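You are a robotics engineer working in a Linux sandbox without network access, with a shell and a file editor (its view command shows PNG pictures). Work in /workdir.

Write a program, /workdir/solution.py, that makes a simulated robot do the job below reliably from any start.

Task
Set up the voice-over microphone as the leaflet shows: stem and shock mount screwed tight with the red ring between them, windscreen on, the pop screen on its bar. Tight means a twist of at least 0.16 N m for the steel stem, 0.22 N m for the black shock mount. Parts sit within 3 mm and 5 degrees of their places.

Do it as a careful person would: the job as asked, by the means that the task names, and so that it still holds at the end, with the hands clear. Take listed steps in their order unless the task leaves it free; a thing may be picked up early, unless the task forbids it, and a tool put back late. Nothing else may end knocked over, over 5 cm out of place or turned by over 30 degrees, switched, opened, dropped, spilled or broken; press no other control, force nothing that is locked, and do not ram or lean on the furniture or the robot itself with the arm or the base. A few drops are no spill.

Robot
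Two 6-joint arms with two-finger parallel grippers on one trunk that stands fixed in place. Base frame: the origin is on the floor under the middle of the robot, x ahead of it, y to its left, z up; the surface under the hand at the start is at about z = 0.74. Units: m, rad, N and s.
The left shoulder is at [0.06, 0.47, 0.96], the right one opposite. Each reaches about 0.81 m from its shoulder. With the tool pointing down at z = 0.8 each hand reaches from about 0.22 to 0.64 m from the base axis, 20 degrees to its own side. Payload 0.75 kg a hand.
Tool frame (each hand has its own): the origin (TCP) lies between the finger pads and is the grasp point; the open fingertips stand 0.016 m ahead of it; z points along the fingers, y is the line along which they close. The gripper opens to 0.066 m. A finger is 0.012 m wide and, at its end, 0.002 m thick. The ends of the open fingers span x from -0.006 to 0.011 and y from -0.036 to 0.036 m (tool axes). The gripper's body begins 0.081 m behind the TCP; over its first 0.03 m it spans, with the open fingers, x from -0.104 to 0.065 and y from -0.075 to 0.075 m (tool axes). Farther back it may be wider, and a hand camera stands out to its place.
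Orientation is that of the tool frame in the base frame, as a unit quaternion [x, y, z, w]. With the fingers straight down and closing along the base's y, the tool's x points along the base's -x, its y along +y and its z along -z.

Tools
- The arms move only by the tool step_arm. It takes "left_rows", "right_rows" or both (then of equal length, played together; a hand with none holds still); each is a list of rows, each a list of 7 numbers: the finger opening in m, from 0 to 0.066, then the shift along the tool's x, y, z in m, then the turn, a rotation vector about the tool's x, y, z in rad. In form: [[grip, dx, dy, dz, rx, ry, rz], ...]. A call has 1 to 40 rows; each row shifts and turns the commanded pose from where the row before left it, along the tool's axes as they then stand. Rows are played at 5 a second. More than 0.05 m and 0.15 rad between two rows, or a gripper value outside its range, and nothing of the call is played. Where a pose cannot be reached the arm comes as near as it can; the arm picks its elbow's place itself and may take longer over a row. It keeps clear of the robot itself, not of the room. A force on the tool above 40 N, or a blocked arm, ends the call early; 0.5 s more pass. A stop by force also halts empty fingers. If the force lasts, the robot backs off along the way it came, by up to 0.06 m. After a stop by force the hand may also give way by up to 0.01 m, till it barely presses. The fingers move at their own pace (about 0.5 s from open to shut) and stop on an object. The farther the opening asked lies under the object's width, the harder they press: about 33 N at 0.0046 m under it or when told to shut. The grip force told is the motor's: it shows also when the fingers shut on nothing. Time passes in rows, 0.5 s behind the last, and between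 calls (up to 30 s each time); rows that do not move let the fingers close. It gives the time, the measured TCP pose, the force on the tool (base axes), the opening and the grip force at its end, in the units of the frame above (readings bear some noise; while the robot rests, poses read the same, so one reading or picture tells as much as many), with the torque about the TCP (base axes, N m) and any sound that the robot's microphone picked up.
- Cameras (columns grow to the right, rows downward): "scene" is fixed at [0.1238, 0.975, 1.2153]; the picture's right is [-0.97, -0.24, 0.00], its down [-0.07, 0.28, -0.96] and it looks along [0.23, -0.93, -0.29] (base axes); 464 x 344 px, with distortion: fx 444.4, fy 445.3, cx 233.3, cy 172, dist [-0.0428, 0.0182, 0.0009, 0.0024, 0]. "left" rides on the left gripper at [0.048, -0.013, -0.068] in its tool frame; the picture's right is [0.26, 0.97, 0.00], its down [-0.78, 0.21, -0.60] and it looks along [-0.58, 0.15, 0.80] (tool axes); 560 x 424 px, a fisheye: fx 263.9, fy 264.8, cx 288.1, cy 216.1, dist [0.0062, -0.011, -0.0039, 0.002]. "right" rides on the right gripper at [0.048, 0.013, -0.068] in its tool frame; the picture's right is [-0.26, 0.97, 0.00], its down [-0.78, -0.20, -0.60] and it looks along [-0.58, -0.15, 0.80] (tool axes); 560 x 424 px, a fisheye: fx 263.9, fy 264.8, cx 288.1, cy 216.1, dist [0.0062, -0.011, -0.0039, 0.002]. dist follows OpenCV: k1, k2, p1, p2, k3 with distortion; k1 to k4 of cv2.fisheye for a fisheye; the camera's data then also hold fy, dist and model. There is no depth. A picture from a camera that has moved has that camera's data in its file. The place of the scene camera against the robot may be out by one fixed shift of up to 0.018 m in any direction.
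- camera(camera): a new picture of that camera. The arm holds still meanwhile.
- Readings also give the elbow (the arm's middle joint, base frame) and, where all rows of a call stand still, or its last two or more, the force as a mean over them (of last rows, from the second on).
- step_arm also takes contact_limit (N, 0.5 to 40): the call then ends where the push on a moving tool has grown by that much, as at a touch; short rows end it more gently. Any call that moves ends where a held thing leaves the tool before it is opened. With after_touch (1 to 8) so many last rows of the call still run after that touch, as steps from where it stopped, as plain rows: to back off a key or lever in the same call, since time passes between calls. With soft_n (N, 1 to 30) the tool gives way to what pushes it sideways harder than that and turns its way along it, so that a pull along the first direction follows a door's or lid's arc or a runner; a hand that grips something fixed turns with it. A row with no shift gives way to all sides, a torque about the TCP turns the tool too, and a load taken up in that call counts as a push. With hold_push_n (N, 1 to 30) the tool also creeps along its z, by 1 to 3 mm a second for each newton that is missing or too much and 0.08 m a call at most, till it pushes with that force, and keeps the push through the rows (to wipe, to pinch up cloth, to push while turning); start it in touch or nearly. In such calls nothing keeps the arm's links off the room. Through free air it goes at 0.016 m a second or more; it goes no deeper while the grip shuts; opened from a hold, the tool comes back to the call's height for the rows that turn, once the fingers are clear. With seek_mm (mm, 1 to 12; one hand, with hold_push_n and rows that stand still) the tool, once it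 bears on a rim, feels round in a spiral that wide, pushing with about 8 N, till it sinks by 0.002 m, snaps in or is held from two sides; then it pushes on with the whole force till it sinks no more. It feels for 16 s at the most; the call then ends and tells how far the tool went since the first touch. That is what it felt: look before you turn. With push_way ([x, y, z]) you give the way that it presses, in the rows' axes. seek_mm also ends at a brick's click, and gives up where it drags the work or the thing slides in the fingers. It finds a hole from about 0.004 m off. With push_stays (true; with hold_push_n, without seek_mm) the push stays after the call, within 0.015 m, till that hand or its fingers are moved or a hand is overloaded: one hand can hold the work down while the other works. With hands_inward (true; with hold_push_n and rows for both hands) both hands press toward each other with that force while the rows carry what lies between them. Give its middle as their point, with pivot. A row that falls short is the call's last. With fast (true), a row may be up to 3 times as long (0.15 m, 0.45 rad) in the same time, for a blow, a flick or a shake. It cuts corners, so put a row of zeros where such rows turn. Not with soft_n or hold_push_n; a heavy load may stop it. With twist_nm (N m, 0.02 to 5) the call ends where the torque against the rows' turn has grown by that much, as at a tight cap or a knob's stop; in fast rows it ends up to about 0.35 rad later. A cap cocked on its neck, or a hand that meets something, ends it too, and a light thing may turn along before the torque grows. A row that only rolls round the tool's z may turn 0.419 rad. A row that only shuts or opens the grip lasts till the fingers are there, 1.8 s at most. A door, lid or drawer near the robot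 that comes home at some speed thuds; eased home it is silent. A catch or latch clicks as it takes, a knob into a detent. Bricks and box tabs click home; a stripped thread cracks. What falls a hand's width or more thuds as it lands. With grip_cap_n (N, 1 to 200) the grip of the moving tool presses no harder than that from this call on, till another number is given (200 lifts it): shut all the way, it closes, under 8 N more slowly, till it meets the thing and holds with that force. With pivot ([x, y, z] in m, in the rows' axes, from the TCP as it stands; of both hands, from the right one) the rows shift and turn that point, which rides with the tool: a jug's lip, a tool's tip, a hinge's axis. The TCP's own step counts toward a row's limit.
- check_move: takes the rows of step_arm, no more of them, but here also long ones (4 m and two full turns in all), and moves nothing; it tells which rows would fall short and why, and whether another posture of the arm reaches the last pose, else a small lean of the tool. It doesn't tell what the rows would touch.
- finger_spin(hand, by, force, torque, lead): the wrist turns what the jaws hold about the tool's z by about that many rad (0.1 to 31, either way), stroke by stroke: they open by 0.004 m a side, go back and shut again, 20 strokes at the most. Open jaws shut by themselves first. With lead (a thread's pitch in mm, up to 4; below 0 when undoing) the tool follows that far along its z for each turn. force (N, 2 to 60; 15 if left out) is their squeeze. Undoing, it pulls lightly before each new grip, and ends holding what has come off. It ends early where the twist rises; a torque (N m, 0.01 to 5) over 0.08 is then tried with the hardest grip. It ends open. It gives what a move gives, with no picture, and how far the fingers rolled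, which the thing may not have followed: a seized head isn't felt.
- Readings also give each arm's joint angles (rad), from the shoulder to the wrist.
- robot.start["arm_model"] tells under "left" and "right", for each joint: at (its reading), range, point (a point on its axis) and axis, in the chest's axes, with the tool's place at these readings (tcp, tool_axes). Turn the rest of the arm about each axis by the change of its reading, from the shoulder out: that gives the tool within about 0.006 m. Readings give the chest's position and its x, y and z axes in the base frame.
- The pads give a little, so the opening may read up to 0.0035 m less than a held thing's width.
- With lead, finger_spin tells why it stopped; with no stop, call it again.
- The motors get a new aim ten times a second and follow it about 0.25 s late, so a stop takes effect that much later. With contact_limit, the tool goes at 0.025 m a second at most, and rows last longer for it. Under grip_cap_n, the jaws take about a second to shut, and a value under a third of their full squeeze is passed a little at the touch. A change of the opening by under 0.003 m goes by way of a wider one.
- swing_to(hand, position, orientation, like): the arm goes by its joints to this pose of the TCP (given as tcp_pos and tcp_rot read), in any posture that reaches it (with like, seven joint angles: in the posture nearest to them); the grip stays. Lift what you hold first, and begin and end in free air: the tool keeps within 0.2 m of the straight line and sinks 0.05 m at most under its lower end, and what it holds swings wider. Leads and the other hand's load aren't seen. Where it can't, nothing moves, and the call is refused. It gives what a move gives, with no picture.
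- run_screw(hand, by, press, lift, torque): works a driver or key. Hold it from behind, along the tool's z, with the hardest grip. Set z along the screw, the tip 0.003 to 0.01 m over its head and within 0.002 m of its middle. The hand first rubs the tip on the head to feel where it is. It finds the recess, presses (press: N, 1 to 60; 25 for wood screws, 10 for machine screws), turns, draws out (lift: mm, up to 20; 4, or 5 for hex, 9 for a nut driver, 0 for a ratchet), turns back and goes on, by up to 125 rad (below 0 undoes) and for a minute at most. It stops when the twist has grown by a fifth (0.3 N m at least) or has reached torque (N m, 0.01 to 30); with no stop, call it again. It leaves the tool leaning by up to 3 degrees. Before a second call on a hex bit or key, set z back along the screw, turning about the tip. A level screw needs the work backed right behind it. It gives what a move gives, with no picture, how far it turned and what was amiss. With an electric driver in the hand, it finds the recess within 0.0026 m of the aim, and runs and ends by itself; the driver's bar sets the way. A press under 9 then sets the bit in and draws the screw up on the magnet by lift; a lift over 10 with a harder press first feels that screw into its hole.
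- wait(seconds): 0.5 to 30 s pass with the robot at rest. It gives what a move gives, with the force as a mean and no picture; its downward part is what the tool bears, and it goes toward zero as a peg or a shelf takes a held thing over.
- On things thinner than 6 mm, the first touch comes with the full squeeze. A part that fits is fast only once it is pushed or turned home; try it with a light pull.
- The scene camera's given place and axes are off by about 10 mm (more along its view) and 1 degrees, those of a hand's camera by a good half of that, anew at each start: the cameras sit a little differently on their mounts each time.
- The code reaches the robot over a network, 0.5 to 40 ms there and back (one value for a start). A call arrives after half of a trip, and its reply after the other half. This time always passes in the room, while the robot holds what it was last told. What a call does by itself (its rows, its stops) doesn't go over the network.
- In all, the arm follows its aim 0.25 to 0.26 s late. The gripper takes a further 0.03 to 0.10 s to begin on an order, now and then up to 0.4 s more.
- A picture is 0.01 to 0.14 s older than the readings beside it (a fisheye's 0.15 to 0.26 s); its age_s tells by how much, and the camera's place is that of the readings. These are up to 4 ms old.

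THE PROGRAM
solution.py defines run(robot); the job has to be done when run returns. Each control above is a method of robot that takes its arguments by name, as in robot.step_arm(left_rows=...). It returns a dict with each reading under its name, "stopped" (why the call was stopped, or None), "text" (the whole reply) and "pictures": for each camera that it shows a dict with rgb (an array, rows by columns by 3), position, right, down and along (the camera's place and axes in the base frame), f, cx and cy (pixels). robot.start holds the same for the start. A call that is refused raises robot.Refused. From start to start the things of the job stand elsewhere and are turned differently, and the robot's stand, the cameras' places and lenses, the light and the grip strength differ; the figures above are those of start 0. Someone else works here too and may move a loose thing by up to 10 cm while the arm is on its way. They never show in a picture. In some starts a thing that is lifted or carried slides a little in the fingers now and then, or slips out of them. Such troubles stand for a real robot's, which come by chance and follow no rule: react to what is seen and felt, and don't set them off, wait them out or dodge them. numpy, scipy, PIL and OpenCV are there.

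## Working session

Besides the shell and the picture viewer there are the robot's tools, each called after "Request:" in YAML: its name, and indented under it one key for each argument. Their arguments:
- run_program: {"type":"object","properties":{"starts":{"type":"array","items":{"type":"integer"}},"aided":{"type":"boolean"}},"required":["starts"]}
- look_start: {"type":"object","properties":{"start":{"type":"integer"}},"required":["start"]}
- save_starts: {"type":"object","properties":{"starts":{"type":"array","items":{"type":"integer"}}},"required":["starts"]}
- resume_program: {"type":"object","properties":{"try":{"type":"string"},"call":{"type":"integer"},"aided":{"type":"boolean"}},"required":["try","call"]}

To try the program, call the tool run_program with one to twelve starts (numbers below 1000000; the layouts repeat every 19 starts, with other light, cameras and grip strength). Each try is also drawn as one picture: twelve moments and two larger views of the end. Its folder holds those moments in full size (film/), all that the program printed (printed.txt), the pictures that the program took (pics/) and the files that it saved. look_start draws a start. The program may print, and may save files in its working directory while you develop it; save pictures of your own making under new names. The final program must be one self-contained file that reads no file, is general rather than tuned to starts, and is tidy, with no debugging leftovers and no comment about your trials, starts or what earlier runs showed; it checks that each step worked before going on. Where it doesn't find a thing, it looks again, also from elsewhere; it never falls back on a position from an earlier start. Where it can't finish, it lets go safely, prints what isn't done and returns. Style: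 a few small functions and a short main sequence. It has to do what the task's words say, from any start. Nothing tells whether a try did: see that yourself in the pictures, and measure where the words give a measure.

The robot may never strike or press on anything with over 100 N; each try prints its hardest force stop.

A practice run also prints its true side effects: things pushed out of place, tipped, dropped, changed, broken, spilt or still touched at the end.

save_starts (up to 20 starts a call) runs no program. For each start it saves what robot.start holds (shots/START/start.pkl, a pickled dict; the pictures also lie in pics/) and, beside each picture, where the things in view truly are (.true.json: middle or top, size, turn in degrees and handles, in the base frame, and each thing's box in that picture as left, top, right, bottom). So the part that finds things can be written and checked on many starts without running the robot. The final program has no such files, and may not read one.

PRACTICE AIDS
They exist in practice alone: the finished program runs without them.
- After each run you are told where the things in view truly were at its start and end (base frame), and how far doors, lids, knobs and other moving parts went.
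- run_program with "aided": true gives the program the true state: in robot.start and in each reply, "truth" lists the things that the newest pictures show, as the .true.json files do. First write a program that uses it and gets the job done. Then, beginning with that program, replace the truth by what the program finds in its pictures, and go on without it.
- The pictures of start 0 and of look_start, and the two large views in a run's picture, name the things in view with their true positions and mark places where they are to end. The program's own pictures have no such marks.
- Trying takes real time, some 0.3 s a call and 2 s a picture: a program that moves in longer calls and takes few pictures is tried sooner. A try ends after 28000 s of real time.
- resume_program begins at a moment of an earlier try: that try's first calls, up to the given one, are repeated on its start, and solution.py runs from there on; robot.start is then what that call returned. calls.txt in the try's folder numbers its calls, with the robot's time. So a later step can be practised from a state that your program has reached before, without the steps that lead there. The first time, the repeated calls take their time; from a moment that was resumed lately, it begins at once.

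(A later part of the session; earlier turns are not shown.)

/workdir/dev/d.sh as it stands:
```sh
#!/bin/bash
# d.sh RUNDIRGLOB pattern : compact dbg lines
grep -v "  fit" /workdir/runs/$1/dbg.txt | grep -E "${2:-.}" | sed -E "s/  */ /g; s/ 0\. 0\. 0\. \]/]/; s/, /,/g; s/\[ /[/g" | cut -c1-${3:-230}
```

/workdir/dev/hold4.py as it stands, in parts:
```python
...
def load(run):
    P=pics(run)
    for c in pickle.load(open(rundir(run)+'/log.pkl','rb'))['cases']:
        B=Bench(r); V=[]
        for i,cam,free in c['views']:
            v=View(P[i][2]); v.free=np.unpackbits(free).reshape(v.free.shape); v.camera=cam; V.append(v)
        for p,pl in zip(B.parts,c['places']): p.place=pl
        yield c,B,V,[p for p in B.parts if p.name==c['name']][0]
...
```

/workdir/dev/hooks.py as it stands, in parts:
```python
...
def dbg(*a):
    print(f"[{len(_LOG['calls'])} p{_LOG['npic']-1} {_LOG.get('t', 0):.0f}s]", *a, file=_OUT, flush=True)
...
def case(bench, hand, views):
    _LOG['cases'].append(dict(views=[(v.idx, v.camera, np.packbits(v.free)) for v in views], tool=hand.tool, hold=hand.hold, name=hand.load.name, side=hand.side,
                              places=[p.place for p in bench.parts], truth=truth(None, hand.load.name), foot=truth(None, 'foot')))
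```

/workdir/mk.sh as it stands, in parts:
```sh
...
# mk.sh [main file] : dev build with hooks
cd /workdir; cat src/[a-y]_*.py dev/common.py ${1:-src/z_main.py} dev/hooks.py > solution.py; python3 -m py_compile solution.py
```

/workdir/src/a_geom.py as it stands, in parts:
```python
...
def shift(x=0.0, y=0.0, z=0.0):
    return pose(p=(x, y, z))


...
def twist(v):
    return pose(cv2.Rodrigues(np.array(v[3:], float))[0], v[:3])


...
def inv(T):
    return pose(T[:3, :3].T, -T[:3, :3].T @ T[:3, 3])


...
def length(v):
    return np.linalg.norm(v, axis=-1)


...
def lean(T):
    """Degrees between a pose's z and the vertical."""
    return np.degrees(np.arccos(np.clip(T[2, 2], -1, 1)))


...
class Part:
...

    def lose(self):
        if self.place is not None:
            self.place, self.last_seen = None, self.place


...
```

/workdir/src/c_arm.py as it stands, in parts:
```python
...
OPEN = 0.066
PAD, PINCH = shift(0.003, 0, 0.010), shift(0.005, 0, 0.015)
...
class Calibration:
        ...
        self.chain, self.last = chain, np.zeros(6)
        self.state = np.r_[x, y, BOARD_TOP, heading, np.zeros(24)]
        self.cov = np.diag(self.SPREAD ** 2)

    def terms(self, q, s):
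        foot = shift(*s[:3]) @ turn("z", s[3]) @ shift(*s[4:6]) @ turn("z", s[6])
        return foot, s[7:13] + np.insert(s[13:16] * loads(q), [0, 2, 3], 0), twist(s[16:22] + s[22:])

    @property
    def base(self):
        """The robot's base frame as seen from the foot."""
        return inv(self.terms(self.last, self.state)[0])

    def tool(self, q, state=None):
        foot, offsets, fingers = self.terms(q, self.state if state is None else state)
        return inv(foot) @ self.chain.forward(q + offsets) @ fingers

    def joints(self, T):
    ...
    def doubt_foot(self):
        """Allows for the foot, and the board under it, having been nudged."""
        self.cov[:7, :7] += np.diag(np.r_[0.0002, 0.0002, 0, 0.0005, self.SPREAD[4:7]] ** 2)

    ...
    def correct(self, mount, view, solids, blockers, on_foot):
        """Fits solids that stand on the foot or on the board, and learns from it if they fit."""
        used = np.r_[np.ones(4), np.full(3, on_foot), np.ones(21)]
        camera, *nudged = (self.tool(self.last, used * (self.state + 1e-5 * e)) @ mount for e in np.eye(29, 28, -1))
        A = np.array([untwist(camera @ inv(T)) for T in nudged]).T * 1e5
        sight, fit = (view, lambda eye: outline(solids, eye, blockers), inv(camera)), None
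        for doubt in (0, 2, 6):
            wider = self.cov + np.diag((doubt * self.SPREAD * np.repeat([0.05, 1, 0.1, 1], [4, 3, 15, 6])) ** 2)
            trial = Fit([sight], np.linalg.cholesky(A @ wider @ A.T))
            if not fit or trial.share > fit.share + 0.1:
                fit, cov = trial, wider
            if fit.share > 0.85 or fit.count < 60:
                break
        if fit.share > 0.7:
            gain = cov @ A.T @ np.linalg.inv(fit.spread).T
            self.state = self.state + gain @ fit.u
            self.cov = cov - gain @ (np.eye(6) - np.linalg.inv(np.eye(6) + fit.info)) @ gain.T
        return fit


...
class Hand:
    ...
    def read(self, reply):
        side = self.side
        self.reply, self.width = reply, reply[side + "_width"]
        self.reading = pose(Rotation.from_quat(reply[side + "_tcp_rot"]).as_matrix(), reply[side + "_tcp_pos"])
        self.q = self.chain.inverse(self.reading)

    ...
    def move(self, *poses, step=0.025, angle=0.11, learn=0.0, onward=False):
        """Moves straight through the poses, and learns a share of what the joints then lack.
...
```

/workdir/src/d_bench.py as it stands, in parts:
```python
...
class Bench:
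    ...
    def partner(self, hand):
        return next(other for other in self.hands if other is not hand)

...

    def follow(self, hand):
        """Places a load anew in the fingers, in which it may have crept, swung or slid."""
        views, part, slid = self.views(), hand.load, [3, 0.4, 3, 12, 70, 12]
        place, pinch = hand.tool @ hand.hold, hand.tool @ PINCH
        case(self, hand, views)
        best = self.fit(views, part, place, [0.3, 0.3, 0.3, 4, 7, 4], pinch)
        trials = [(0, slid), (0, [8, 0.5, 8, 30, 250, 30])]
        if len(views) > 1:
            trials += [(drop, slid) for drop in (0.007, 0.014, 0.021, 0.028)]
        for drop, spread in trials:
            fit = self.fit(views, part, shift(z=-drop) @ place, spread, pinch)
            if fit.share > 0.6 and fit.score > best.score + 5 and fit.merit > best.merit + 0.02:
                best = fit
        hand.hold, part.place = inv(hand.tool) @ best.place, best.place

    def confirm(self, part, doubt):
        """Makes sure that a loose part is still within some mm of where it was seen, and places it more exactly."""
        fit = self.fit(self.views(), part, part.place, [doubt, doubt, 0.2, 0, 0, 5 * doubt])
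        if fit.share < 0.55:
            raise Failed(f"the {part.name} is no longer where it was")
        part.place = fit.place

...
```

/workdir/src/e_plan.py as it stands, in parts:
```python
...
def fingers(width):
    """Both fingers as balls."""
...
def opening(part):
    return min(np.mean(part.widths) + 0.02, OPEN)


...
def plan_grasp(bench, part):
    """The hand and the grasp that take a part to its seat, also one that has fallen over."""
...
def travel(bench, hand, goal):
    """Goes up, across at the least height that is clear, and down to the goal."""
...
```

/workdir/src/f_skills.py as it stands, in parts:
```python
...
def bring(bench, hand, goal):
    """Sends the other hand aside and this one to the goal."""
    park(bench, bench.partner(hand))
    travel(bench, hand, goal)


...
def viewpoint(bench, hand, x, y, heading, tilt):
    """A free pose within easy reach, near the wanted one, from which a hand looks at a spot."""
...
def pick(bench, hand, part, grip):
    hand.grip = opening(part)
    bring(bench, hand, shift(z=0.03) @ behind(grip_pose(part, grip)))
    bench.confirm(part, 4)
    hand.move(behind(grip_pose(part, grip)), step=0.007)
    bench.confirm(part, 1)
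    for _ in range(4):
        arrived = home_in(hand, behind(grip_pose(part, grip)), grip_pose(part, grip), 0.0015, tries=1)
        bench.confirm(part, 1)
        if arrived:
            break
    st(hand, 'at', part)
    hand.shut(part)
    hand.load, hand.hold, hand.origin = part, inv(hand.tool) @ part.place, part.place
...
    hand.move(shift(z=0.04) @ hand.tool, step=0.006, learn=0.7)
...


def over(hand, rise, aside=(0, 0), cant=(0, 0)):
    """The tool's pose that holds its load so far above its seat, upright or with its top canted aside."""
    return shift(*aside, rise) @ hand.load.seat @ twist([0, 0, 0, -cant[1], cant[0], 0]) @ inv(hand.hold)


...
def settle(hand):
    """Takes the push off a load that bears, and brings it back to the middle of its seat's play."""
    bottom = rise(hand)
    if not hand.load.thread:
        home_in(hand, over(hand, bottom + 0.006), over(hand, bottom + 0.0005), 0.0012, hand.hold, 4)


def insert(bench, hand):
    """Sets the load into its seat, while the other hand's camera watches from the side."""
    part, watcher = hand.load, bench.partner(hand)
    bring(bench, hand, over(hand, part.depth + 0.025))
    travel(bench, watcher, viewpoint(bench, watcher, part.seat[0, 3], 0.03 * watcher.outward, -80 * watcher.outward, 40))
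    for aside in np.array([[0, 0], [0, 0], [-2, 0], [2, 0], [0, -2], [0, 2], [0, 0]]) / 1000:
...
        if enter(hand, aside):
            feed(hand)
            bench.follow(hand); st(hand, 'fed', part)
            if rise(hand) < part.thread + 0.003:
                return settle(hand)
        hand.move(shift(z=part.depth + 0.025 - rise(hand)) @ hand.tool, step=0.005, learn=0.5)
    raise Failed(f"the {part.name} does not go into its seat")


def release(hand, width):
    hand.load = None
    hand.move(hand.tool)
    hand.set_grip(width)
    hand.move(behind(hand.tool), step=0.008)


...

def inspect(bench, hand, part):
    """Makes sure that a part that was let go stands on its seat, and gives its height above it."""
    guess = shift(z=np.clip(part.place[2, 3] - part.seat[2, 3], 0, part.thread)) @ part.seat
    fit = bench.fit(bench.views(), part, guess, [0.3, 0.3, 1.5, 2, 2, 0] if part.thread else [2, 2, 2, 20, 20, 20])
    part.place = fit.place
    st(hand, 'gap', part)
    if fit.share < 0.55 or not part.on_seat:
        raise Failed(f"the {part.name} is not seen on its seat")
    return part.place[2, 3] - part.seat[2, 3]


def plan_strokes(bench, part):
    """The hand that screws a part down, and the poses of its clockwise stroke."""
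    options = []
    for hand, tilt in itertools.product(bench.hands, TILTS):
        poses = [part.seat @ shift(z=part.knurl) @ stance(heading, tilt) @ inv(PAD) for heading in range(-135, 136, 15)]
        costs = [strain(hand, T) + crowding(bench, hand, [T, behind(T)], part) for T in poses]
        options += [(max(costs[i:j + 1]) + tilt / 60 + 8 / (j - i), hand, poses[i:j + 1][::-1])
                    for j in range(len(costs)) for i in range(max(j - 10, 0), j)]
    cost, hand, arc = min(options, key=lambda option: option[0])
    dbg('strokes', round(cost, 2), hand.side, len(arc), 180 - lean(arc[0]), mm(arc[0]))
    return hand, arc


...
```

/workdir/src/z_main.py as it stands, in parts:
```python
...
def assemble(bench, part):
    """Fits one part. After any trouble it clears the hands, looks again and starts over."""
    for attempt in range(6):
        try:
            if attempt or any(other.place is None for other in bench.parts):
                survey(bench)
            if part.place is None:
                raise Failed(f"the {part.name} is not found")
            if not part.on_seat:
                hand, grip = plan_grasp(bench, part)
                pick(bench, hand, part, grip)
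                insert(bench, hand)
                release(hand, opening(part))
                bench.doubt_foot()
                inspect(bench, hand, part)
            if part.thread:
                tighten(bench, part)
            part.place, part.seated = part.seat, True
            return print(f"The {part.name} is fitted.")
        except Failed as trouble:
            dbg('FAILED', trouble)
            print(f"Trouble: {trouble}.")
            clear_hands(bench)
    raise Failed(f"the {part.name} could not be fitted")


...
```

```bash
cd /workdir; python3 - <<'E'
p='src/c_arm.py'; s=open(p).read()
s=s.replace("trial.share > fit.share + 0.1:","trial.share > max(fit.share + 0.1, 0.85):")
open(p,'w').write(s)
p='src/a_geom.py'; s=open(p).read()
a=s.index('    @property\n    def on_seat'); b=s.index('    @property\n    def solids')
s=s[:a]+s[b:]
s=s.replace('''    def lose(self):''','''    def sits(self, aside=0.0022, degrees=3):
        """Whether it is down in its seat, or on its thread, and no farther than that from the seat's axis."""
        off = ((self.place - self.seat) @ self.middle)[:3, 3]
        return length(off[:2]) < aside and -0.0025 < off[2] < self.thread + 0.0025 and lean(self.place) < degrees

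    def lose(self):''')
open(p,'w').write(s)
p='src/d_bench.py'; s=open(p).read()
a=s.index('    def follow('); b=s.index('    def confirm(')
s=s[:a]+'''    def follow(self, hand):
        """Places a load anew in the fingers. It may have crept, swung or slid down, if that fits clearly better."""
        views, best = self.views(), None
        case(self, hand, views)
        spreads = [1, 1, 1, 8, 15, 8], [3, 1, 3, 12, 70, 12], [8, 1, 8, 30, 250, 12]
        for drop, spread in itertools.product(np.arange(0, 0.03, 0.007), spreads):
            fit = self.fit(views, hand.load, shift(z=-drop) @ hand.tool @ hand.hold, spread, hand.tool @ PINCH)
            if not best or (fit.share > 0.6 and fit.merit > best.merit + 0.07):
                best = fit
        hand.hold, hand.load.place = inv(hand.tool) @ best.place, best.place

'''+s[b:]
open(p,'w').write(s)
p='src/f_skills.py'; s=open(p).read()
s=s.replace('''    bench.follow(hand); st(hand, 'shut', part)
    hand.move(shift(z=0.04) @ hand.tool, step=0.006, learn=0.7)
    bench.follow(hand); st(hand, 'lifted', part)
''','''    st(hand, 'shut', part)
''')
a=s.index('def insert('); b=s.index('    for aside in np.array')
s=s[:a]+'''def watch(bench, hand, part):
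    """Takes an idle hand's camera to where it sees a part's seat from the side."""
    travel(bench, hand, viewpoint(bench, hand, part.seat[0, 3], 0.03 * hand.outward, -80 * hand.outward, 40))


def insert(bench, hand):
    """Lifts the load, carries it to its seat and lowers it in, under the eyes of both cameras."""
    part = hand.load
    hand.move(shift(z=0.04) @ hand.tool, step=0.006, learn=0.7)
    st(hand, 'lifted', part)
    bring(bench, hand, over(hand, part.depth + 0.03))
    watch(bench, bench.partner(hand), part)
'''+s[b:]
s=s.replace("                return settle(hand)\n","                return\n")
s=s.replace("def inspect(bench, hand, part):","def inspect(bench, part):").replace("inspect(bench, hand, part)","inspect(bench, part)")
s=s.replace("    st(hand, 'gap', part)","    st(bench.hands[bench.hands[0].parked], 'gap', part)")
s=s.replace("not part.on_seat","not part.sits()")
s=s.replace('''def plan_strokes(''','''def put_on(bench, part):
    """Takes a part to its seat and lets it go. One that only leans in its seat is set upright there."""
    hand, grip = plan_grasp(bench, part)
    pick(bench, hand, part, grip)
    if part.sits(0.012, 8) and not part.thread:
        watch(bench, bench.partner(hand), part)
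        bench.follow(hand); st(hand, 'over', part)
    else:
        insert(bench, hand)
    settle(hand)
    release(hand, opening(part))
    bench.doubt_foot()
    inspect(bench, part)


def plan_strokes(''')
open(p,'w').write(s)
p='src/z_main.py'; s=open(p).read()
a=s.index('            if not part.on_seat:'); b=s.index('            if part.thread:')
s=s[:a]+'''            if not part.sits():
                put_on(bench, part)
'''+s[b:]
open(p,'w').write(s)
E
cat dev/t8.py; cat > dev/t9.py <<'E'
E
python3 - <<'E'
s=open('/workdir/src/z_main.py').read()
s+='''

# ---- forced drops (dev)
_st0, _dropped = st, set()
def st(H, tag, part):
    _st0(H, tag, part)
    if tag == 'lifted' and part.name in DROP and part.name not in _dropped:
        _dropped.add(part.name)
        rng = np.random.default_rng(int(abs(H.robot.start['left_tcp_pos'][0]) * 1e4) + len(_dropped))
        a = rng.uniform(0, 2 * np.pi); c = (H.tool @ H.hold @ part.middle)[:3, 3]
        H.move(shift(*c) @ twist([*(-0.1 * c[:2]), 0.015, TIP * np.cos(a), TIP * np.sin(a), 0]) @ shift(*-c) @ H.tool)
        H.robot.step_arm(**{H.side + '_rows': [[min(H.width + 0.012, OPEN), 0, 0, 0, 0, 0, 0]] * 3})
        dbg('DROPPED', part.name)
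'''
open('/workdir/dev/drop_base.py','w').write(s)
E
cat > dev/mkdrop.sh <<'E'
#!/bin/bash
# mkdrop.sh "python lines"
cd /workdir; (cat src/z_main.py; sed -n '/# ---- forced drops/,$p' dev/drop_base.py; echo "$1") > dev/t9.py; ./mk.sh dev/t9.py
E
chmod +x dev/mkdrop.sh; dev/mkdrop.sh "DROP, TIP = ('stem', 'ring', 'shock mount', 'microphone', 'windscreen'), 0.35"
```

```text
def run(robot):
    bench = Bench(robot)
    rng = np.random.default_rng(int(1e4 * sum(robot.start['left_tcp_pos'])))
    for hand in bench.hands:
        hand.swing(resting(hand))
    for hand in bench.hands:
        wake(bench, hand)
        park(bench, hand)
    survey(bench)
    for part in bench.parts[::-1]:
        try:
            hand, tilt, take, put = plan_grasp(bench, part)
            pick(bench, hand, part, take, tilt)
            s = max(rng.uniform(-0.5, 1), 0)
            hand.move(shift(*(0.3 * s * (part.seat - part.place)[:2, 3]), 0.08 * s) @ hand.tool)
            hand.load = None
            hand.set_grip(hand.width + 0.004)
            robot.wait(seconds=3)
            hand.set_grip(OPEN)
            part.place = None
        except Failed as e:
            dbg('FAILED', e)
        clear_hands(bench)
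        robot.camera(camera='scene')
        dbg('DROPPED', part.name, round(s, 2), truth(None, part.name))
    survey(bench)
    dbg('END', [(n, t['centre'], t['tilt']) for n, t in TRUE.items()])
```

Request:
run_program:
  starts: [240,241,242,243]
  aided: true

```text
start 240: the program crashed; ended at 232 s after 127 calls; force stops 0; side effects: none; picture: runs/026_start240/film.png
truly, at the start (base frame, m): red damper ring middle [0.337, 0.129, 0.755], turned -100.0 degrees; silver microphone middle [0.475, -0.195, 0.814], turned -90.0 degrees; blue windscreen middle [0.452, -0.257, 0.778], turned -84.0 degrees; flat steel bar middle [0.345, -0.19, 0.824], turned -90.0 degrees; round pop screen middle [0.355, -0.265, 0.806], turned -90.0 degrees; steel stem middle [0.345, 0.03, 0.789], turned -90.0 degrees; black shock mount middle [0.46, 0.07, 0.77], turned -90.0 degrees; microphone foot middle [0.415, -0.08, 0.764], turned -90.0 degrees; microphone parts board middle [0.415, -0.08, 0.755], turned -90.0 degrees; microphone leaflet middle [0.661, -0.113, 0.873], turned -87.0 degrees
truly, at the end (base frame, m): red damper ring middle [0.337, 0.129, 0.755], turned -100.0 degrees; silver microphone middle [0.475, -0.195, 0.814], turned -90.0 degrees; blue windscreen middle [0.452, -0.257, 0.778], turned -84.0 degrees; flat steel bar middle [0.345, -0.19, 0.824], turned -90.0 degrees; round pop screen middle [0.355, -0.265, 0.806], turned -90.0 degrees; steel stem middle [0.445, -0.08, 0.814], turned 66.0 degrees; black shock mount middle [0.46, 0.07, 0.77], turned -90.0 degrees; microphone foot middle [0.415, -0.08, 0.764], turned -90.0 degrees; microphone parts board middle [0.415, -0.08, 0.755], turned -90.0 degrees; microphone leaflet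 middle [0.661, -0.113, 0.873], turned -87.0 degrees
Trouble: the stem has slipped out of the fingers.
Traceback (most recent call last):
  File "solution.py", line 1245, in run
    _run0(_Proxy(robot))
    ~~~~~^^^^^^^^^^^^^^^
  File "solution.py", line 1189, in run
    assemble(bench, part)
    ~~~~~~~~^^^^^^^^^^^^^
  File "solution.py", line 1168, in assemble
    put_on(bench, part)
    ~~~~~~^^^^^^^^^^^^^
  File "solution.py", line 1080, in put_on
    inspect(bench, part)
    ~~~~~~~^^^^^^^^^^^^^
  File "solution.py", line 1062, in inspect
    st(bench.hands[bench.hands[0].parked], 'gap', part)
       ~~~~~~~~~~~^^^^^^^^^^^^^^^^^^^^^^^
TypeError: list indices must be integers or slices, not numpy.bool

start 241: the program crashed; ended at 242 s after 123 calls; force stops 0; side effects: none; picture: runs/026_start241/film.png
truly, at the start (base frame, m): red damper ring middle [0.295, 0.16, 0.755], turned -90.0 degrees; silver microphone middle [0.425, -0.145, 0.814], turned -90.0 degrees; blue windscreen middle [0.415, -0.225, 0.778], turned -90.0 degrees; flat steel bar middle [0.295, -0.14, 0.824], turned -90.0 degrees; round pop screen middle [0.305, -0.215, 0.806], turned -90.0 degrees; steel stem middle [0.295, 0.08, 0.789], turned -90.0 degrees; black shock mount middle [0.403, 0.139, 0.77], turned -108.0 degrees; microphone foot middle [0.365, -0.03, 0.764], turned -90.0 degrees; microphone parts board middle [0.365, -0.03, 0.755], turned -90.0 degrees; microphone leaflet middle [0.657, -0.088, 0.873], turned -97.0 degrees
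truly, at the end (base frame, m): red damper ring middle [0.295, 0.16, 0.755], turned -90.0 degrees; silver microphone middle [0.425, -0.145, 0.814], turned -90.0 degrees; blue windscreen middle [0.415, -0.225, 0.778], turned -90.0 degrees; flat steel bar middle [0.295, -0.14, 0.824], turned -90.0 degrees; round pop screen middle [0.305, -0.215, 0.806], turned -90.0 degrees; steel stem middle [0.395, -0.03, 0.814], turned 127.0 degrees; black shock mount middle [0.403, 0.139, 0.77], turned -108.0 degrees; microphone foot middle [0.365, -0.03, 0.764], turned -90.0 degrees; microphone parts board middle [0.365, -0.03, 0.755], turned -90.0 degrees; microphone leaflet middle [0.657, -0.088, 0.873], turned -97.0 degrees
Trouble: the stem has slipped out of the fingers.
Traceback (most recent call last):
  File "solution.py", line 1245, in run
    _run0(_Proxy(robot))
    ~~~~~^^^^^^^^^^^^^^^
  File "solution.py", line 1189, in run
    assemble(bench, part)
    ~~~~~~~~^^^^^^^^^^^^^
  File "solution.py", line 1168, in assemble
    put_on(bench, part)
    ~~~~~~^^^^^^^^^^^^^
  File "solution.py", line 1080, in put_on
    inspect(bench, part)
    ~~~~~~~^^^^^^^^^^^^^
  File "solution.py", line 1062, in inspect
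    st(bench.hands[bench.hands[0].parked], 'gap', part)
       ~~~~~~~~~~~^^^^^^^^^^^^^^^^^^^^^^^
TypeError: list indices must be integers or slices, not numpy.bool

start 242: the program crashed; ended at 223 s after 115 calls; force stops 0; side effects: none; picture: runs/026_start242/film.png
truly, at the start (base frame, m): red damper ring middle [0.445, 0.21, 0.755], turned -90.0 degrees; silver microphone middle [0.575, -0.095, 0.814], turned -90.0 degrees; blue windscreen middle [0.576, -0.177, 0.778], turned -63.0 degrees; flat steel bar middle [0.445, -0.09, 0.824], turned -90.0 degrees; round pop screen middle [0.455, -0.165, 0.806], turned -90.0 degrees; steel stem middle [0.445, 0.13, 0.789], turned -90.0 degrees; black shock mount middle [0.568, 0.186, 0.77], turned -23.0 degrees; microphone foot middle [0.515, 0.02, 0.764], turned -90.0 degrees; microphone parts board middle [0.515, 0.02, 0.755], turned -90.0 degrees
truly, at the end (base frame, m): red damper ring middle [0.445, 0.21, 0.755], turned -90.0 degrees; silver microphone middle [0.575, -0.095, 0.814], turned -90.0 degrees; blue windscreen middle [0.576, -0.177, 0.778], turned -63.0 degrees; flat steel bar middle [0.445, -0.09, 0.824], turned -90.0 degrees; round pop screen middle [0.455, -0.165, 0.806], turned -90.0 degrees; steel stem middle [0.546, 0.02, 0.814], turned 28.0 degrees; black shock mount middle [0.568, 0.186, 0.77], turned -23.0 degrees; microphone foot middle [0.516, 0.02, 0.764], turned -90.0 degrees; microphone parts board middle [0.515, 0.02, 0.755], turned -90.0 degrees; microphone leaflet middle [0.797, -0.06, 0.873], turned -89.0 degrees
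Trouble: the stem has slipped out of the fingers.
Traceback (most recent call last):
  File "solution.py", line 1245, in run
    _run0(_Proxy(robot))
    ~~~~~^^^^^^^^^^^^^^^
  File "solution.py", line 1189, in run
    assemble(bench, part)
    ~~~~~~~~^^^^^^^^^^^^^
  File "solution.py", line 1168, in assemble
    put_on(bench, part)
    ~~~~~~^^^^^^^^^^^^^
  File "solution.py", line 1080, in put_on
    inspect(bench, part)
    ~~~~~~~^^^^^^^^^^^^^
  File "solution.py", line 1062, in inspect
    st(bench.hands[bench.hands[0].parked], 'gap', part)
       ~~~~~~~~~~~^^^^^^^^^^^^^^^^^^^^^^^
TypeError: list indices must be integers or slices, not numpy.bool

start 243: the program crashed; ended at 304 s after 145 calls; force stops 0; side effects: none; picture: runs/026_start243/film.png
truly, at the start (base frame, m): red damper ring middle [0.295, 0.21, 0.755], turned -90.0 degrees; silver microphone middle [0.425, -0.095, 0.814], turned -90.0 degrees; blue windscreen middle [0.418, -0.166, 0.778], turned -117.0 degrees; flat steel bar middle [0.295, -0.09, 0.824], turned -90.0 degrees; round pop screen middle [0.305, -0.165, 0.806], turned -90.0 degrees; steel stem middle [0.296, 0.146, 0.789], turned 22.0 degrees; black shock mount middle [0.41, 0.17, 0.77], turned -90.0 degrees; microphone foot middle [0.365, 0.02, 0.764], turned -90.0 degrees; microphone parts board middle [0.365, 0.02, 0.755], turned -90.0 degrees; microphone leaflet middle [0.639, -0.03, 0.873], turned -87.0 degrees
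truly, at the end (base frame, m): red damper ring middle [0.295, 0.21, 0.755], turned -90.0 degrees; silver microphone middle [0.425, -0.095, 0.814], turned -90.0 degrees; blue windscreen middle [0.418, -0.166, 0.778], turned -117.0 degrees; flat steel bar middle [0.295, -0.09, 0.824], turned -90.0 degrees; round pop screen middle [0.305, -0.165, 0.806], turned -90.0 degrees; steel stem middle [0.395, 0.02, 0.814], turned 113.0 degrees; black shock mount middle [0.41, 0.17, 0.77], turned -90.0 degrees; microphone foot middle [0.365, 0.02, 0.764], turned -90.0 degrees; microphone parts board middle [0.365, 0.02, 0.755], turned -90.0 degrees; microphone leaflet middle [0.639, -0.03, 0.873], turned -87.0 degrees
Trouble: the stem has slipped out of the fingers.
Trouble: the stem is no longer where it was.
Traceback (most recent call last):
  File "solution.py", line 1245, in run
    _run0(_Proxy(robot))
    ~~~~~^^^^^^^^^^^^^^^
  File "solution.py", line 1189, in run
    assemble(bench, part)
    ~~~~~~~~^^^^^^^^^^^^^
  File "solution.py", line 1168, in assemble
    put_on(bench, part)
    ~~~~~~^^^^^^^^^^^^^
  File "solution.py", line 1080, in put_on
    inspect(bench, part)
    ~~~~~~~^^^^^^^^^^^^^
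  File "solution.py", line 1062, in inspect
    st(bench.hands[bench.hands[0].parked], 'gap', part)
       ~~~~~~~~~~~^^^^^^^^^^^^^^^^^^^^^^^
TypeError: list indices must be integers or slices, not numpy.bool
```

```bash
cd /workdir; sed -i 's/bench.hands\[bench.hands\[0\].parked\]/bench.hands[int(bench.hands[0].parked)]/' src/f_skills.py; for s in 240 241 242 243; do echo == $s; dev/d.sh 026_start$s "found stem|plan|stem (at|lifted|over|fed)|FAILED" | tail -n +5 | sed -E "s/ F \[[^]]*\] \[[^]]*\]//; s/\('hold.*//"; done; dev/mkdrop.sh "DROP, TIP = ('stem', 'ring', 'shock mount', 'microphone', 'windscreen'), 0.35"
```

```text
== 240
[55 p14 96s] FAILED the stem has slipped out of the fingers
[79 p20 138s] found stem [-91.79 92.7 12.4 81. 60.87 -81. ] [([-103,53],-16.0,90,[-2,27])]
[79 p20 138s] plan stem 6.38 right [50,-15,40]
[89 p23 184s] stem at [-91.82 92.24 12.21 85.49 48.29 -70.07] w 0.0451 0.2 [([-103,53],-16.0,90,[-2,27])] 
[91 p23 188s] stem lifted [-94.44 89.28 47.39 84.79 48.13 -70.55] w 0.0242 33.3 [([-105,51],-17.0,89,[33,62])] 
[98 p25 204s] stem over [29.81 -0.02 57.16 0.58 0.71 -0.04] w 0.0242 32.9 [([30,0],66.0,1,[57,139])] 
[120 p27 226s] stem fed [29.57 0.16 24.08 0.3 0.67 0.36] w 0.0242 33.1 [([30,0],67.0,0,[24,105])] 
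== 241
[55 p14 112s] FAILED the stem has slipped out of the fingers
[79 p20 155s] found stem [-81.97 59.35 12.4 -45.08 81.57 45.08] [([-60,94],-32.0,90,[-5,30])]
[79 p20 155s] plan stem 3.79 left [60,-105,33]
[89 p23 200s] stem at [-81.94 59.59 12.26 31.62 108.93 108.93] w 0.0452 0.0 [([-60,94],-32.0,90,[-5,30])] 
[91 p23 203s] stem lifted [-84.14 60.68 48.41 32.57 108.58 109.05] w 0.0243 33.1 [([-61,93],-34.0,90,[31,66])] 
[97 p25 218s] stem over [31.62 1.97 57.43 0.54 -1.25 -0.03] w 0.0243 32.7 [([31,2],127.0,1,[57,139])] 
[116 p27 236s] stem fed [30.04 -0.57 23.91 -0.05 -0.15 0.17] w 0.0243 33.5 [([30,0],127.0,0,[24,105])] 
== 242
[56 p14 105s] FAILED the stem has slipped out of the fingers
[80 p20 146s] found stem [-80.11 94.28 12.4 93.77 49.4 -93.77] [([-103,61],-35.0,90,[-5,30])]
[80 p20 146s] plan stem 2.66 left [50,-15,40]
[90 p23 191s] stem at [-79.99 93.98 12.28 95.82 35.31 -83.41] w 0.0451 0.0 [([-103,61],-35.0,90,[-5,30])] 
[92 p23 194s] stem lifted [-82.14 95.48 48.97 95.68 36.1 -83.47] w 0.0238 29.9 [([-105,63],-34.0,90,[31,67])] 
[98 p25 208s] stem over [30.77 -1.34 59.12 0.37 0.18 -0.34] w 0.0238 30.2 [([31,-1],27.0,0,[59,140])] 
[108 p27 217s] stem fed [29.25 -0.01 24.14 0.24 1.33 0.08] w 0.0238 29.8 [([30,0],28.0,0,[24,105])] 
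== 243
[56 p14 101s] FAILED the stem has slipped out of the fingers
[80 p20 144s] found stem [-69.54 111.19 8.89 63.64 72.46 -63.88] [([-65,70],16.0,66,[-4,58])]
[80 p20 144s] plan stem 9.75 left [70,-75,20]
[87 p22 186s] FAILED the stem is no longer where it was
[111 p28 228s] found stem [-69.43 106.88 10.48 48.05 54.36 -72.95] [([-65,70],16.0,66,[-4,58])]
[111 p28 228s] plan stem 1.71 left [50,0,17]
[121 p31 274s] stem at [-69.52 106.74 10.41 48.18 54.28 -73.15] w 0.0448 0.0 [([-65,70],16.0,66,[-4,58])] 
[123 p31 277s] stem lifted [-69.43 107.07 49.05 48.11 54.54 -73.29] w 0.0238 30.4 [([-65,70],16.0,66,[34,97])] 
[129 p33 289s] stem over [29.06 -0.58 58.06 -0.17 0.08 0.02] w 0.0238 30.7 [([29,-1],113.0,0,[58,139])] 
[138 p35 298s] stem fed [30.17 0.02 23.94 0.04 0.31 0.05] w 0.0238 30.7 [([30,0],113.0,0,[24,105])] 
```

Request:
run_program:
  starts: [244,245,246,247]
  aided: true

```text
start 244: the program ran to its end; ended at 1565 s after 1082 calls; force stops 0; side effects: none; picture: runs/027_start244/film.png
truly, at the start (base frame, m): red damper ring middle [0.395, 0.16, 0.755], turned -90.0 degrees; silver microphone middle [0.525, -0.145, 0.814], turned -90.0 degrees; blue windscreen middle [0.513, -0.206, 0.778], turned 170.0 degrees; flat steel bar middle [0.395, -0.14, 0.824], turned -90.0 degrees; round pop screen middle [0.405, -0.215, 0.806], turned -90.0 degrees; steel stem middle [0.395, 0.08, 0.789], turned -90.0 degrees; black shock mount middle [0.51, 0.12, 0.77], turned -90.0 degrees; microphone foot middle [0.465, -0.03, 0.764], turned -90.0 degrees; microphone parts board middle [0.465, -0.03, 0.755], turned -90.0 degrees; microphone leaflet middle [0.716, -0.073, 0.873], turned -87.0 degrees
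truly, at the end (base frame, m): red damper ring middle [0.494, -0.028, 0.835], turned -132.0 degrees; silver microphone middle [0.605, -0.119, 0.756], turned 178.0 degrees; blue windscreen middle [0.513, -0.206, 0.778], turned 170.0 degrees; flat steel bar middle [0.395, -0.14, 0.824], turned -90.0 degrees; round pop screen middle [0.405, -0.215, 0.806], turned -90.0 degrees; steel stem middle [0.495, -0.029, 0.81], turned 114.0 degrees; black shock mount middle [0.495, -0.029, 0.862], turned -168.0 degrees; silver sleeve middle [0.545, 0.545, 0.792], turned -90.0 degrees; black thumb nut middle [0.545, 0.485, 0.757], turned -90.0 degrees; silver sleeve middle [0.545, 0.6, 0.792], turned -90.0 degrees; silver sleeve middle [0.61, 0.545, 0.792], turned -90.0 degrees; black thumb nut middle [0.605, 0.485, 0.757], turned -90.0 degrees; silver sleeve middle [0.61, 0.6, 0.792], turned -90.0 degrees
Trouble: the stem has slipped out of the fingers.
The stem is fitted.
Trouble: the ring has slipped out of the fingers.
The ring is fitted.
Trouble: the shock mount has slipped out of the fingers.
Trouble: the shock mount is no longer where it was.
Trouble: the shock mount is not seen on its seat.
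The shock mount is fitted.
Trouble: the microphone has slipped out of the fingers.
Trouble: no hand can get at the microphone.
Trouble: no hand can get at the microphone.
Trouble: no hand can get at the microphone.
Trouble: no hand can get at the microphone.
Trouble: no hand can get at the microphone.
Giving up: the microphone could not be fitted.
Not done: microphone, windscreen, bar, pop screen.

start 245: the program ran to its end; ended at 340 s after 180 calls; force stops 0; side effects: none; picture: runs/027_start245/film.png
truly, at the start (base frame, m): red damper ring middle [0.395, 0.16, 0.755], turned -90.0 degrees; silver microphone middle [0.525, -0.145, 0.814], turned -90.0 degrees; blue windscreen middle [0.497, -0.236, 0.778], turned 45.0 degrees; flat steel bar middle [0.395, -0.14, 0.824], turned -90.0 degrees; round pop screen middle [0.405, -0.215, 0.806], turned -90.0 degrees; steel stem middle [0.408, 0.07, 0.789], turned -148.0 degrees; black shock mount middle [0.51, 0.12, 0.77], turned -90.0 degrees; microphone foot middle [0.465, -0.03, 0.764], turned -90.0 degrees; microphone parts board middle [0.465, -0.03, 0.755], turned -90.0 degrees
truly, at the end (base frame, m): red damper ring middle [0.395, 0.16, 0.755], turned -90.0 degrees; silver microphone middle [0.525, -0.145, 0.814], turned -90.0 degrees; blue windscreen middle [0.497, -0.236, 0.778], turned 45.0 degrees; flat steel bar middle [0.395, -0.14, 0.824], turned -90.0 degrees; round pop screen middle [0.405, -0.215, 0.806], turned -90.0 degrees; steel stem middle [0.473, 0.055, 0.762], turned -75.0 degrees; black shock mount middle [0.51, 0.12, 0.77], turned -90.0 degrees
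Trouble: the stem has slipped out of the fingers.
Trouble: no hand can get at the stem.
Trouble: no hand can get at the stem.
Trouble: no hand can get at the stem.
Trouble: no hand can get at the stem.
Trouble: no hand can get at the stem.
Giving up: the stem could not be fitted.
Not done: stem, ring, shock mount, microphone, windscreen, bar, pop screen.

start 246: the program ran to its end; ended at 462 s after 183 calls; force stops 0; side effects: mic stem on the floor; picture: runs/027_start246/film.png
truly, at the start (base frame, m): red damper ring middle [0.457, 0.129, 0.755], turned -79.0 degrees; silver microphone middle [0.575, -0.145, 0.814], turned -90.0 degrees; blue windscreen middle [0.565, -0.225, 0.778], turned -90.0 degrees; flat steel bar middle [0.445, -0.14, 0.824], turned -90.0 degrees; round pop screen middle [0.455, -0.215, 0.806], turned -90.0 degrees; steel stem middle [0.445, 0.08, 0.789], turned -90.0 degrees; black shock mount middle [0.56, 0.12, 0.77], turned -90.0 degrees; microphone foot middle [0.515, -0.03, 0.764], turned -90.0 degrees; microphone parts board middle [0.515, -0.03, 0.755], turned -90.0 degrees
truly, at the end (base frame, m): red damper ring middle [0.457, 0.129, 0.755], turned -79.0 degrees; silver microphone middle [0.575, -0.145, 0.814], turned -90.0 degrees; blue windscreen middle [0.565, -0.225, 0.778], turned -90.0 degrees; flat steel bar middle [0.445, -0.14, 0.824], turned -90.0 degrees; round pop screen middle [0.455, -0.215, 0.806], turned -90.0 degrees; steel stem middle [0.202, 0.176, 0.033], turned 94.0 degrees; black shock mount middle [0.56, 0.12, 0.77], turned -90.0 degrees; silver sleeve middle [0.595, 0.545, 0.792], turned -90.0 degrees; black thumb nut middle [0.595, 0.485, 0.757], turned -90.0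 degrees; silver sleeve middle [0.595, 0.6, 0.792], turned -90.0 degrees; silver sleeve middle [0.66, 0.545, 0.792], turned -90.0 degrees; black thumb nut middle [0.655, 0.485, 0.757], turned -90.0 degrees; silver sleeve middle [0.66, 0.6, 0.792], turned -90.0 degrees
Trouble: the stem has slipped out of the fingers.
Trouble: the stem is not found.
Trouble: the stem is not found.
Trouble: the stem is not found.
Trouble: the stem is not found.
Trouble: the stem is not found.
Giving up: the stem could not be fitted.
Not done: stem, ring, shock mount, microphone, windscreen, bar, pop screen.

start 247: the program ran to its end; ended at 1236 s after 853 calls; force stops 0; side effects: none; picture: runs/027_start247/film.png
truly, at the start (base frame, m): red damper ring middle [0.41, 0.129, 0.755], turned 51.0 degrees; silver microphone middle [0.525, -0.195, 0.814], turned -90.0 degrees; blue windscreen middle [0.515, -0.275, 0.778], turned -90.0 degrees; flat steel bar middle [0.395, -0.19, 0.824], turned -90.0 degrees; round pop screen middle [0.405, -0.265, 0.806], turned -90.0 degrees; steel stem middle [0.395, 0.03, 0.789], turned -90.0 degrees; black shock mount middle [0.51, 0.07, 0.77], turned -90.0 degrees; microphone foot middle [0.465, -0.08, 0.764], turned -90.0 degrees; microphone parts board middle [0.465, -0.08, 0.755], turned -90.0 degrees; microphone leaflet middle [0.724, -0.161, 0.873], turned -92.0 degrees
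truly, at the end (base frame, m): red damper ring middle [0.495, -0.082, 0.835], turned 18.0 degrees; silver microphone middle [0.456, -0.209, 0.765], turned -30.0 degrees; blue windscreen middle [0.515, -0.275, 0.778], turned -90.0 degrees; flat steel bar middle [0.395, -0.19, 0.824], turned -90.0 degrees; round pop screen middle [0.405, -0.265, 0.806], turned -87.0 degrees; steel stem middle [0.495, -0.082, 0.81], turned 90.0 degrees; black shock mount middle [0.495, -0.082, 0.862], turned 56.0 degrees; silver sleeve middle [0.545, 0.495, 0.792], turned -90.0 degrees; silver sleeve middle [0.545, 0.55, 0.792], turned -90.0 degrees; black thumb nut middle [0.545, 0.435, 0.757], turned -90.0 degrees; silver sleeve middle [0.61, 0.495, 0.792], turned -90.0 degrees; silver sleeve middle [0.61, 0.55, 0.792], turned -90.0 degrees; black thumb nut middle [0.605, 0.435, 0.757], turned -90.0 degrees; black thumb nut middle [0.665, 0.435, 0.757], turned -90.0 degrees
Trouble: the stem is not found.
Trouble: the stem has slipped out of the fingers.
The stem is fitted.
Trouble: the ring has slipped out of the fingers.
The ring is fitted.
Trouble: the shock mount has slipped out of the fingers.
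The shock mount is fitted.
Trouble: the microphone has slipped out of the fingers.
Trouble: no hand can get at the microphone.
Trouble: no hand can get at the microphone.
Trouble: no hand can get at the microphone.
Trouble: no hand can get at the microphone.
Trouble: no hand can get at the microphone.
Giving up: the microphone could not be fitted.
Not done: microphone, windscreen, bar, pop screen.
```

```bash
cd /workdir; dev/d.sh 027_start247 "match|found" | grep -E "p11|p17" | awk '{k=$4 $5 $2; c[k]++; if (c[k]<4 || $6>0.5) print}' | cut -c1-120 | head -40; dev/d.sh 027_start244 "found shock|plan shock|mount (at|lifted|over|fed)|FAILED the sh" | sed -E "s/ F \[[^]]*\] \[[^]]*\]//; s/\('hold.*//";  grep -B5 "FAILED the shock mount is" runs/027_start244/dbg.txt | cut -c1-200
```

```text
[41 p11 62s] match pop screen 0.9 [-59.65 -185.35 0. 0. 0. 0.15] 600
[41 p11 62s] found pop screen [-59.65 -185.35 0. 0. 0. 0.15] [([-60,-185],-90.0,0,[0,114])]
[41 p11 62s] match bar 0.76 [-69.44 -109.51 0. 0. 0. -0.65] 186
[41 p11 62s] match bar 0.71 [-70.61 -110.96 0.22 -0.53 0.45 -0.57] 186
[41 p11 62s] match bar 0.42 [-123.23 -42.66 -9. 0. 0. -7.7 ] 200
[41 p11 62s] found bar [-69.44 -109.51 0. 0. 0. -0.65] [([-70,-110],-90.0,0,[0,150])]
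[41 p11 62s] match windscreen 0.93 [50.53 -195.51 0. 0. 0. -0.5 ] 452
[41 p11 62s] found windscreen [50.53 -195.51 0. 0. 0. -0.5 ] [([50,-195],-90.0,0,[0,58])]
[41 p11 62s] match microphone 0.94 [60.54 -115.2 0. 0. 0. 0.21] 424
[41 p11 62s] found microphone [60.54 -115.2 0. 0. 0. 0.21] [([60,-115],-90.0,0,[0,130])]
[41 p11 62s] match shock mount 0.92 [44.79 150.38 0. 0. 0. 0.04] 1276
[41 p11 62s] found shock mount [44.79 150.38 0. 0. 0. 0.04] [([45,150],-90.0,0,[0,42])]
[41 p11 62s] match ring 0.94 [-55.48 209.41 0. 0. 0. 0.01] 253
[41 p11 62s] found ring [-55.48 209.41 0. 0. 0. 0.01] [([-55,209],51.0,0,[0,12])]
[41 p11 62s] match stem 0.21 [63.87 159.08 0. 0. 0. -0. ] 399
[41 p11 62s] match stem 0.37 [55.58 159.57 -14.68 -3.69 -0.58 0.01] 395
[41 p11 62s] match stem 0.37 [56.08 147.75 0.] 433
[41 p11 62s] found stem None [([-70,110],-90.0,0,[0,81])]
[41 p11 62s] FAILED the stem is not found
[65 p17 130s] match pop screen 0.94 [-59.81 -185.4 0. 0. 0. -0.03] 604
[65 p17 130s] found pop screen [-59.81 -185.4 0. 0. 0. -0.03] [([-60,-185],-90.0,0,[0,114])]
[65 p17 130s] match bar 0.88 [-69.57 -109.69 0. 0. 0. -0.87] 231
[65 p17 130s] found bar [-69.57 -109.69 0. 0. 0. -0.87] [([-70,-110],-90.0,0,[0,150])]
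[65 p17 130s] match windscreen 0.97 [50.39 -195.48 0. 0. 0. -0.48] 497
[65 p17 130s] found windscreen [50.39 -195.48 0. 0. 0. -0.48] [([50,-195],-90.0,0,[0,58])]
[65 p17 130s] match microphone 0.93 [60.55 -115.18 0. 0. 0. 0.25] 460
[65 p17 130s] found microphone [60.55 -115.18 0. 0. 0. 0.25] [([60,-115],-90.0,0,[0,130])]
[65 p17 130s] match shock mount 0.9 [44.74 150.32 0. 0. 0. 0.07] 1236
[65 p17 130s] found shock mount [44.74 150.32 0. 0. 0. 0.07] [([45,150],-90.0,0,[0,42])]
[65 p17 130s] match ring 0.94 [-55.45 209.25 0. 0. 0. 0.02] 382
[65 p17 130s] found ring [-55.45 209.25 0. 0. 0. 0.02] [([-55,209],51.0,0,[0,12])]
[65 p17 130s] match stem 0.34 [97. -193.8 0. 0. 0. -0. ] 352
[65 p17 130s] match stem 0.25 [84.47 -187.19 4.57 -1.33 4.66 -0.01] 350
[65 p17 130s] match stem 0.28 [-61.22 -225.1 0.] 203
[65 p17 130s] match stem 0.83 [-70.16 110. 0.] 347
[65 p17 130s] match stem 0.77 [-70.17 110.09 -0.09 0.12 0.02 0. ] 347
[65 p17 130s] match stem 0.53 [-55.92 -191.43 0.] 155
[65 p17 130s] found stem [-70.16 110. 0.] [([-70,110],-90.0,0,[0,81])]
[752 p110 1026s] match pop screen 0.91 [-56.31 -185.34 0. 0. 0. 4.03] 592
[752 p110 1026s] found pop screen [-56.31 -185.34 0. 0. 0. 4.03] [([-60,-184],-87.0,0,[0,114])]
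[41 p11 63s] found shock mount [44.68 150.36 0. 0. 0. 0.03] [([45,150],-90.0,0,[0,42])]
[82 p21 145s] found shock mount [44.74 150.31 0. 0. 0. 0.07] [([45,150],-90.0,0,[0,42])]
[432 p63 566s] found shock mount [44.48 151.23 0. 0. 0. 0.11] [([46,151],-90.0,0,[0,42])]
[474 p73 618s] plan shock mount 1.9 left [40,-60,40]
[484 p76 633s] shock mount at [44.78 151.65 0.05 0. 0. -14.89] w 0.0655 0.1 [([46,151],-90.0,0,[0,42])] 
[486 p76 637s] shock mount lifted [43.41 152.2 36.4 0.02 0.37 -14.89] w 0.0536 19.5 [([44,150],-90.0,0,[36,78])] 
[489 p76 643s] FAILED the shock mount has slipped out of the fingers
[513 p82 687s] found shock mount [44.78 133.71 10.89 -87.67 4.09 151.84] [([28,135],-95.0,60,[-16,59])]
[513 p82 687s] plan shock mount 1.61 left [40,-45,20]
[527 p86 741s] FAILED the shock mount is no longer where it was
[552 p92 787s] found shock mount [44.29 132.88 10.92 68.71 -37.1 -129.59] [([28,136],-94.0,61,[-21,63])]
[552 p92 787s] plan shock mount 1.64 left [40,-45,20]
[563 p95 811s] shock mount at [45.14 133.44 10.71 68.73 -36.8 -129.25] w 0.0656 0.0 [([28,136],-94.0,61,[-21,63])] 
[565 p95 815s] shock mount lifted [45.16 133.42 51.07 68.42 -36.65 -129.43] w 0.0559 20.3 [([27,136],-87.0,20,[15,80])] 
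[571 p97 829s] shock mount over [29.2 -0.17 131.96 -0.11 -0.22 -0.03] w 0.0559 20.1 [([40,-10],57.0,40,[105,184])] 
[592 p99 851s] shock mount over [33.61 -0.46 126.61 -0.49 -0.27 -0.22] w 0.0559 19.6 [([44,-11],56.0,40,[101,180])] 
[612 p101 872s] shock mount over [30.35 -1.39 127.38 -0.73 -0.44 -0.35] w 0.0559 19.3 [([41,-12],56.0,41,[102,182])] 
[633 p103 895s] shock mount over [30.61 -1.31 125.73 -0.94 -0.13 -0.09] w 0.0559 20.7 [([41,-12],56.0,40,[100,180])] 
[653 p105 915s] shock mount over [34.53 -1.43 126.35 -0.38 -0.13 -0.29] w 0.0559 19.0 [([45,-13],56.0,40,[101,180])] 
[673 p107 935s] shock mount fed [29.7 -5.06 98.66 -1.17 -0.79 -0.61] w 0.0559 19.8 [([39,-17],56.0,41,[72,152])] 
[680 p109 942s] FAILED the shock mount is not seen on its seat
[709 p115 991s] found shock mount [37.64 -21.67 30.39 20.76 57.49 -35.97] [([52,-34],38.0,60,[-4,85])]
[709 p115 991s] plan shock mount 12.06 right [60,-15,13]
[724 p120 1041s] shock mount at [39.51 -20.92 30.58 34.6 49.11 -9.36] w 0.0658 0.0 [([51,-33],38.0,60,[-4,85])] 
[726 p120 1044s] shock mount lifted [39.79 -20.88 69.46 34.36 49.18 -9.33] w 0.0541 20.5 [([53,-36],36.0,59,[36,125])] 
[732 p122 1055s] shock mount over [27.76 -1.06 134.12 0.85 -0.13 0.27] w 0.0541 19.6 [([29,-3],36.0,1,[133,177])] 
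[741 p124 1064s] shock mount fed [29.52 0.13 96.23 0.43 0.04 0.75] w 0.0542 20.2 [([30,0],36.0,0,[96,138])] 
[524 p85 737s]   fit fit:shock mount share 0.60 n 247 s 42 m 0.76 |u| 1.1 d [ 0.6  0.8  0.   0.   0.  -2.3]
[525 p85 740s] home [ 0.5 -0.6 -0.5] [-0.1  0.1 -0.1]
[527 p86 741s]   fit correct: share 0.99 n 106 s 69 m 1.58 |u| 0.4 d [ 0.1  0.  -0.  -0.2 -0.   0. ]
[527 p86 741s]   fit correct: share 1.00 n 54 s 38 m 1.59 |u| 0.9 d [ 0.  -0.1 -0.1 -0.4 -0.4 -0.1]
[527 p86 741s]   fit fit:shock mount share 0.35 n 252 s 25 m 0.45 |u| 0.4 d [ 0.1  0.  -0.   0.   0.  -1.6]
[527 p86 741s] FAILED the shock mount is no longer where it was
--
[678 p108 940s]   fit correct: share 0.85 n 101 s 47 m 1.28 |u| 1.2 d [ 0.3 -0.3  0.  -0.5 -0.3  0.7]
[680 p109 942s]   fit correct: share 0.89 n 336 s 152 m 1.33 |u| 0.7 d [-0.1  0.3  0.  -0.   0.1  1.2]
[680 p109 942s]   fit correct: share 0.95 n 138 s 90 m 1.56 |u| 0.6 d [ 0.1 -0.   0.   0.  -0.1 -0. ]
[680 p109 942s]   fit fit:shock mount share 0.22 n 521 s 35 m 0.28 |u| 1.2 d [ 0.2  0.3 -0.3  0.1 -0.   0. ]
[680 p109 942s] shock mount gap [30.22  0.27 96.16  0.01 -0.    0.  ] F [11.3, -12.1, -2.7] [-0.21, -0.19, -0.05] w 0.066 0.1 [([52, -34], 38.0, 60, [-4, 85])] 
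[680 p109 942s] FAILED the shock mount is not seen on its seat
```

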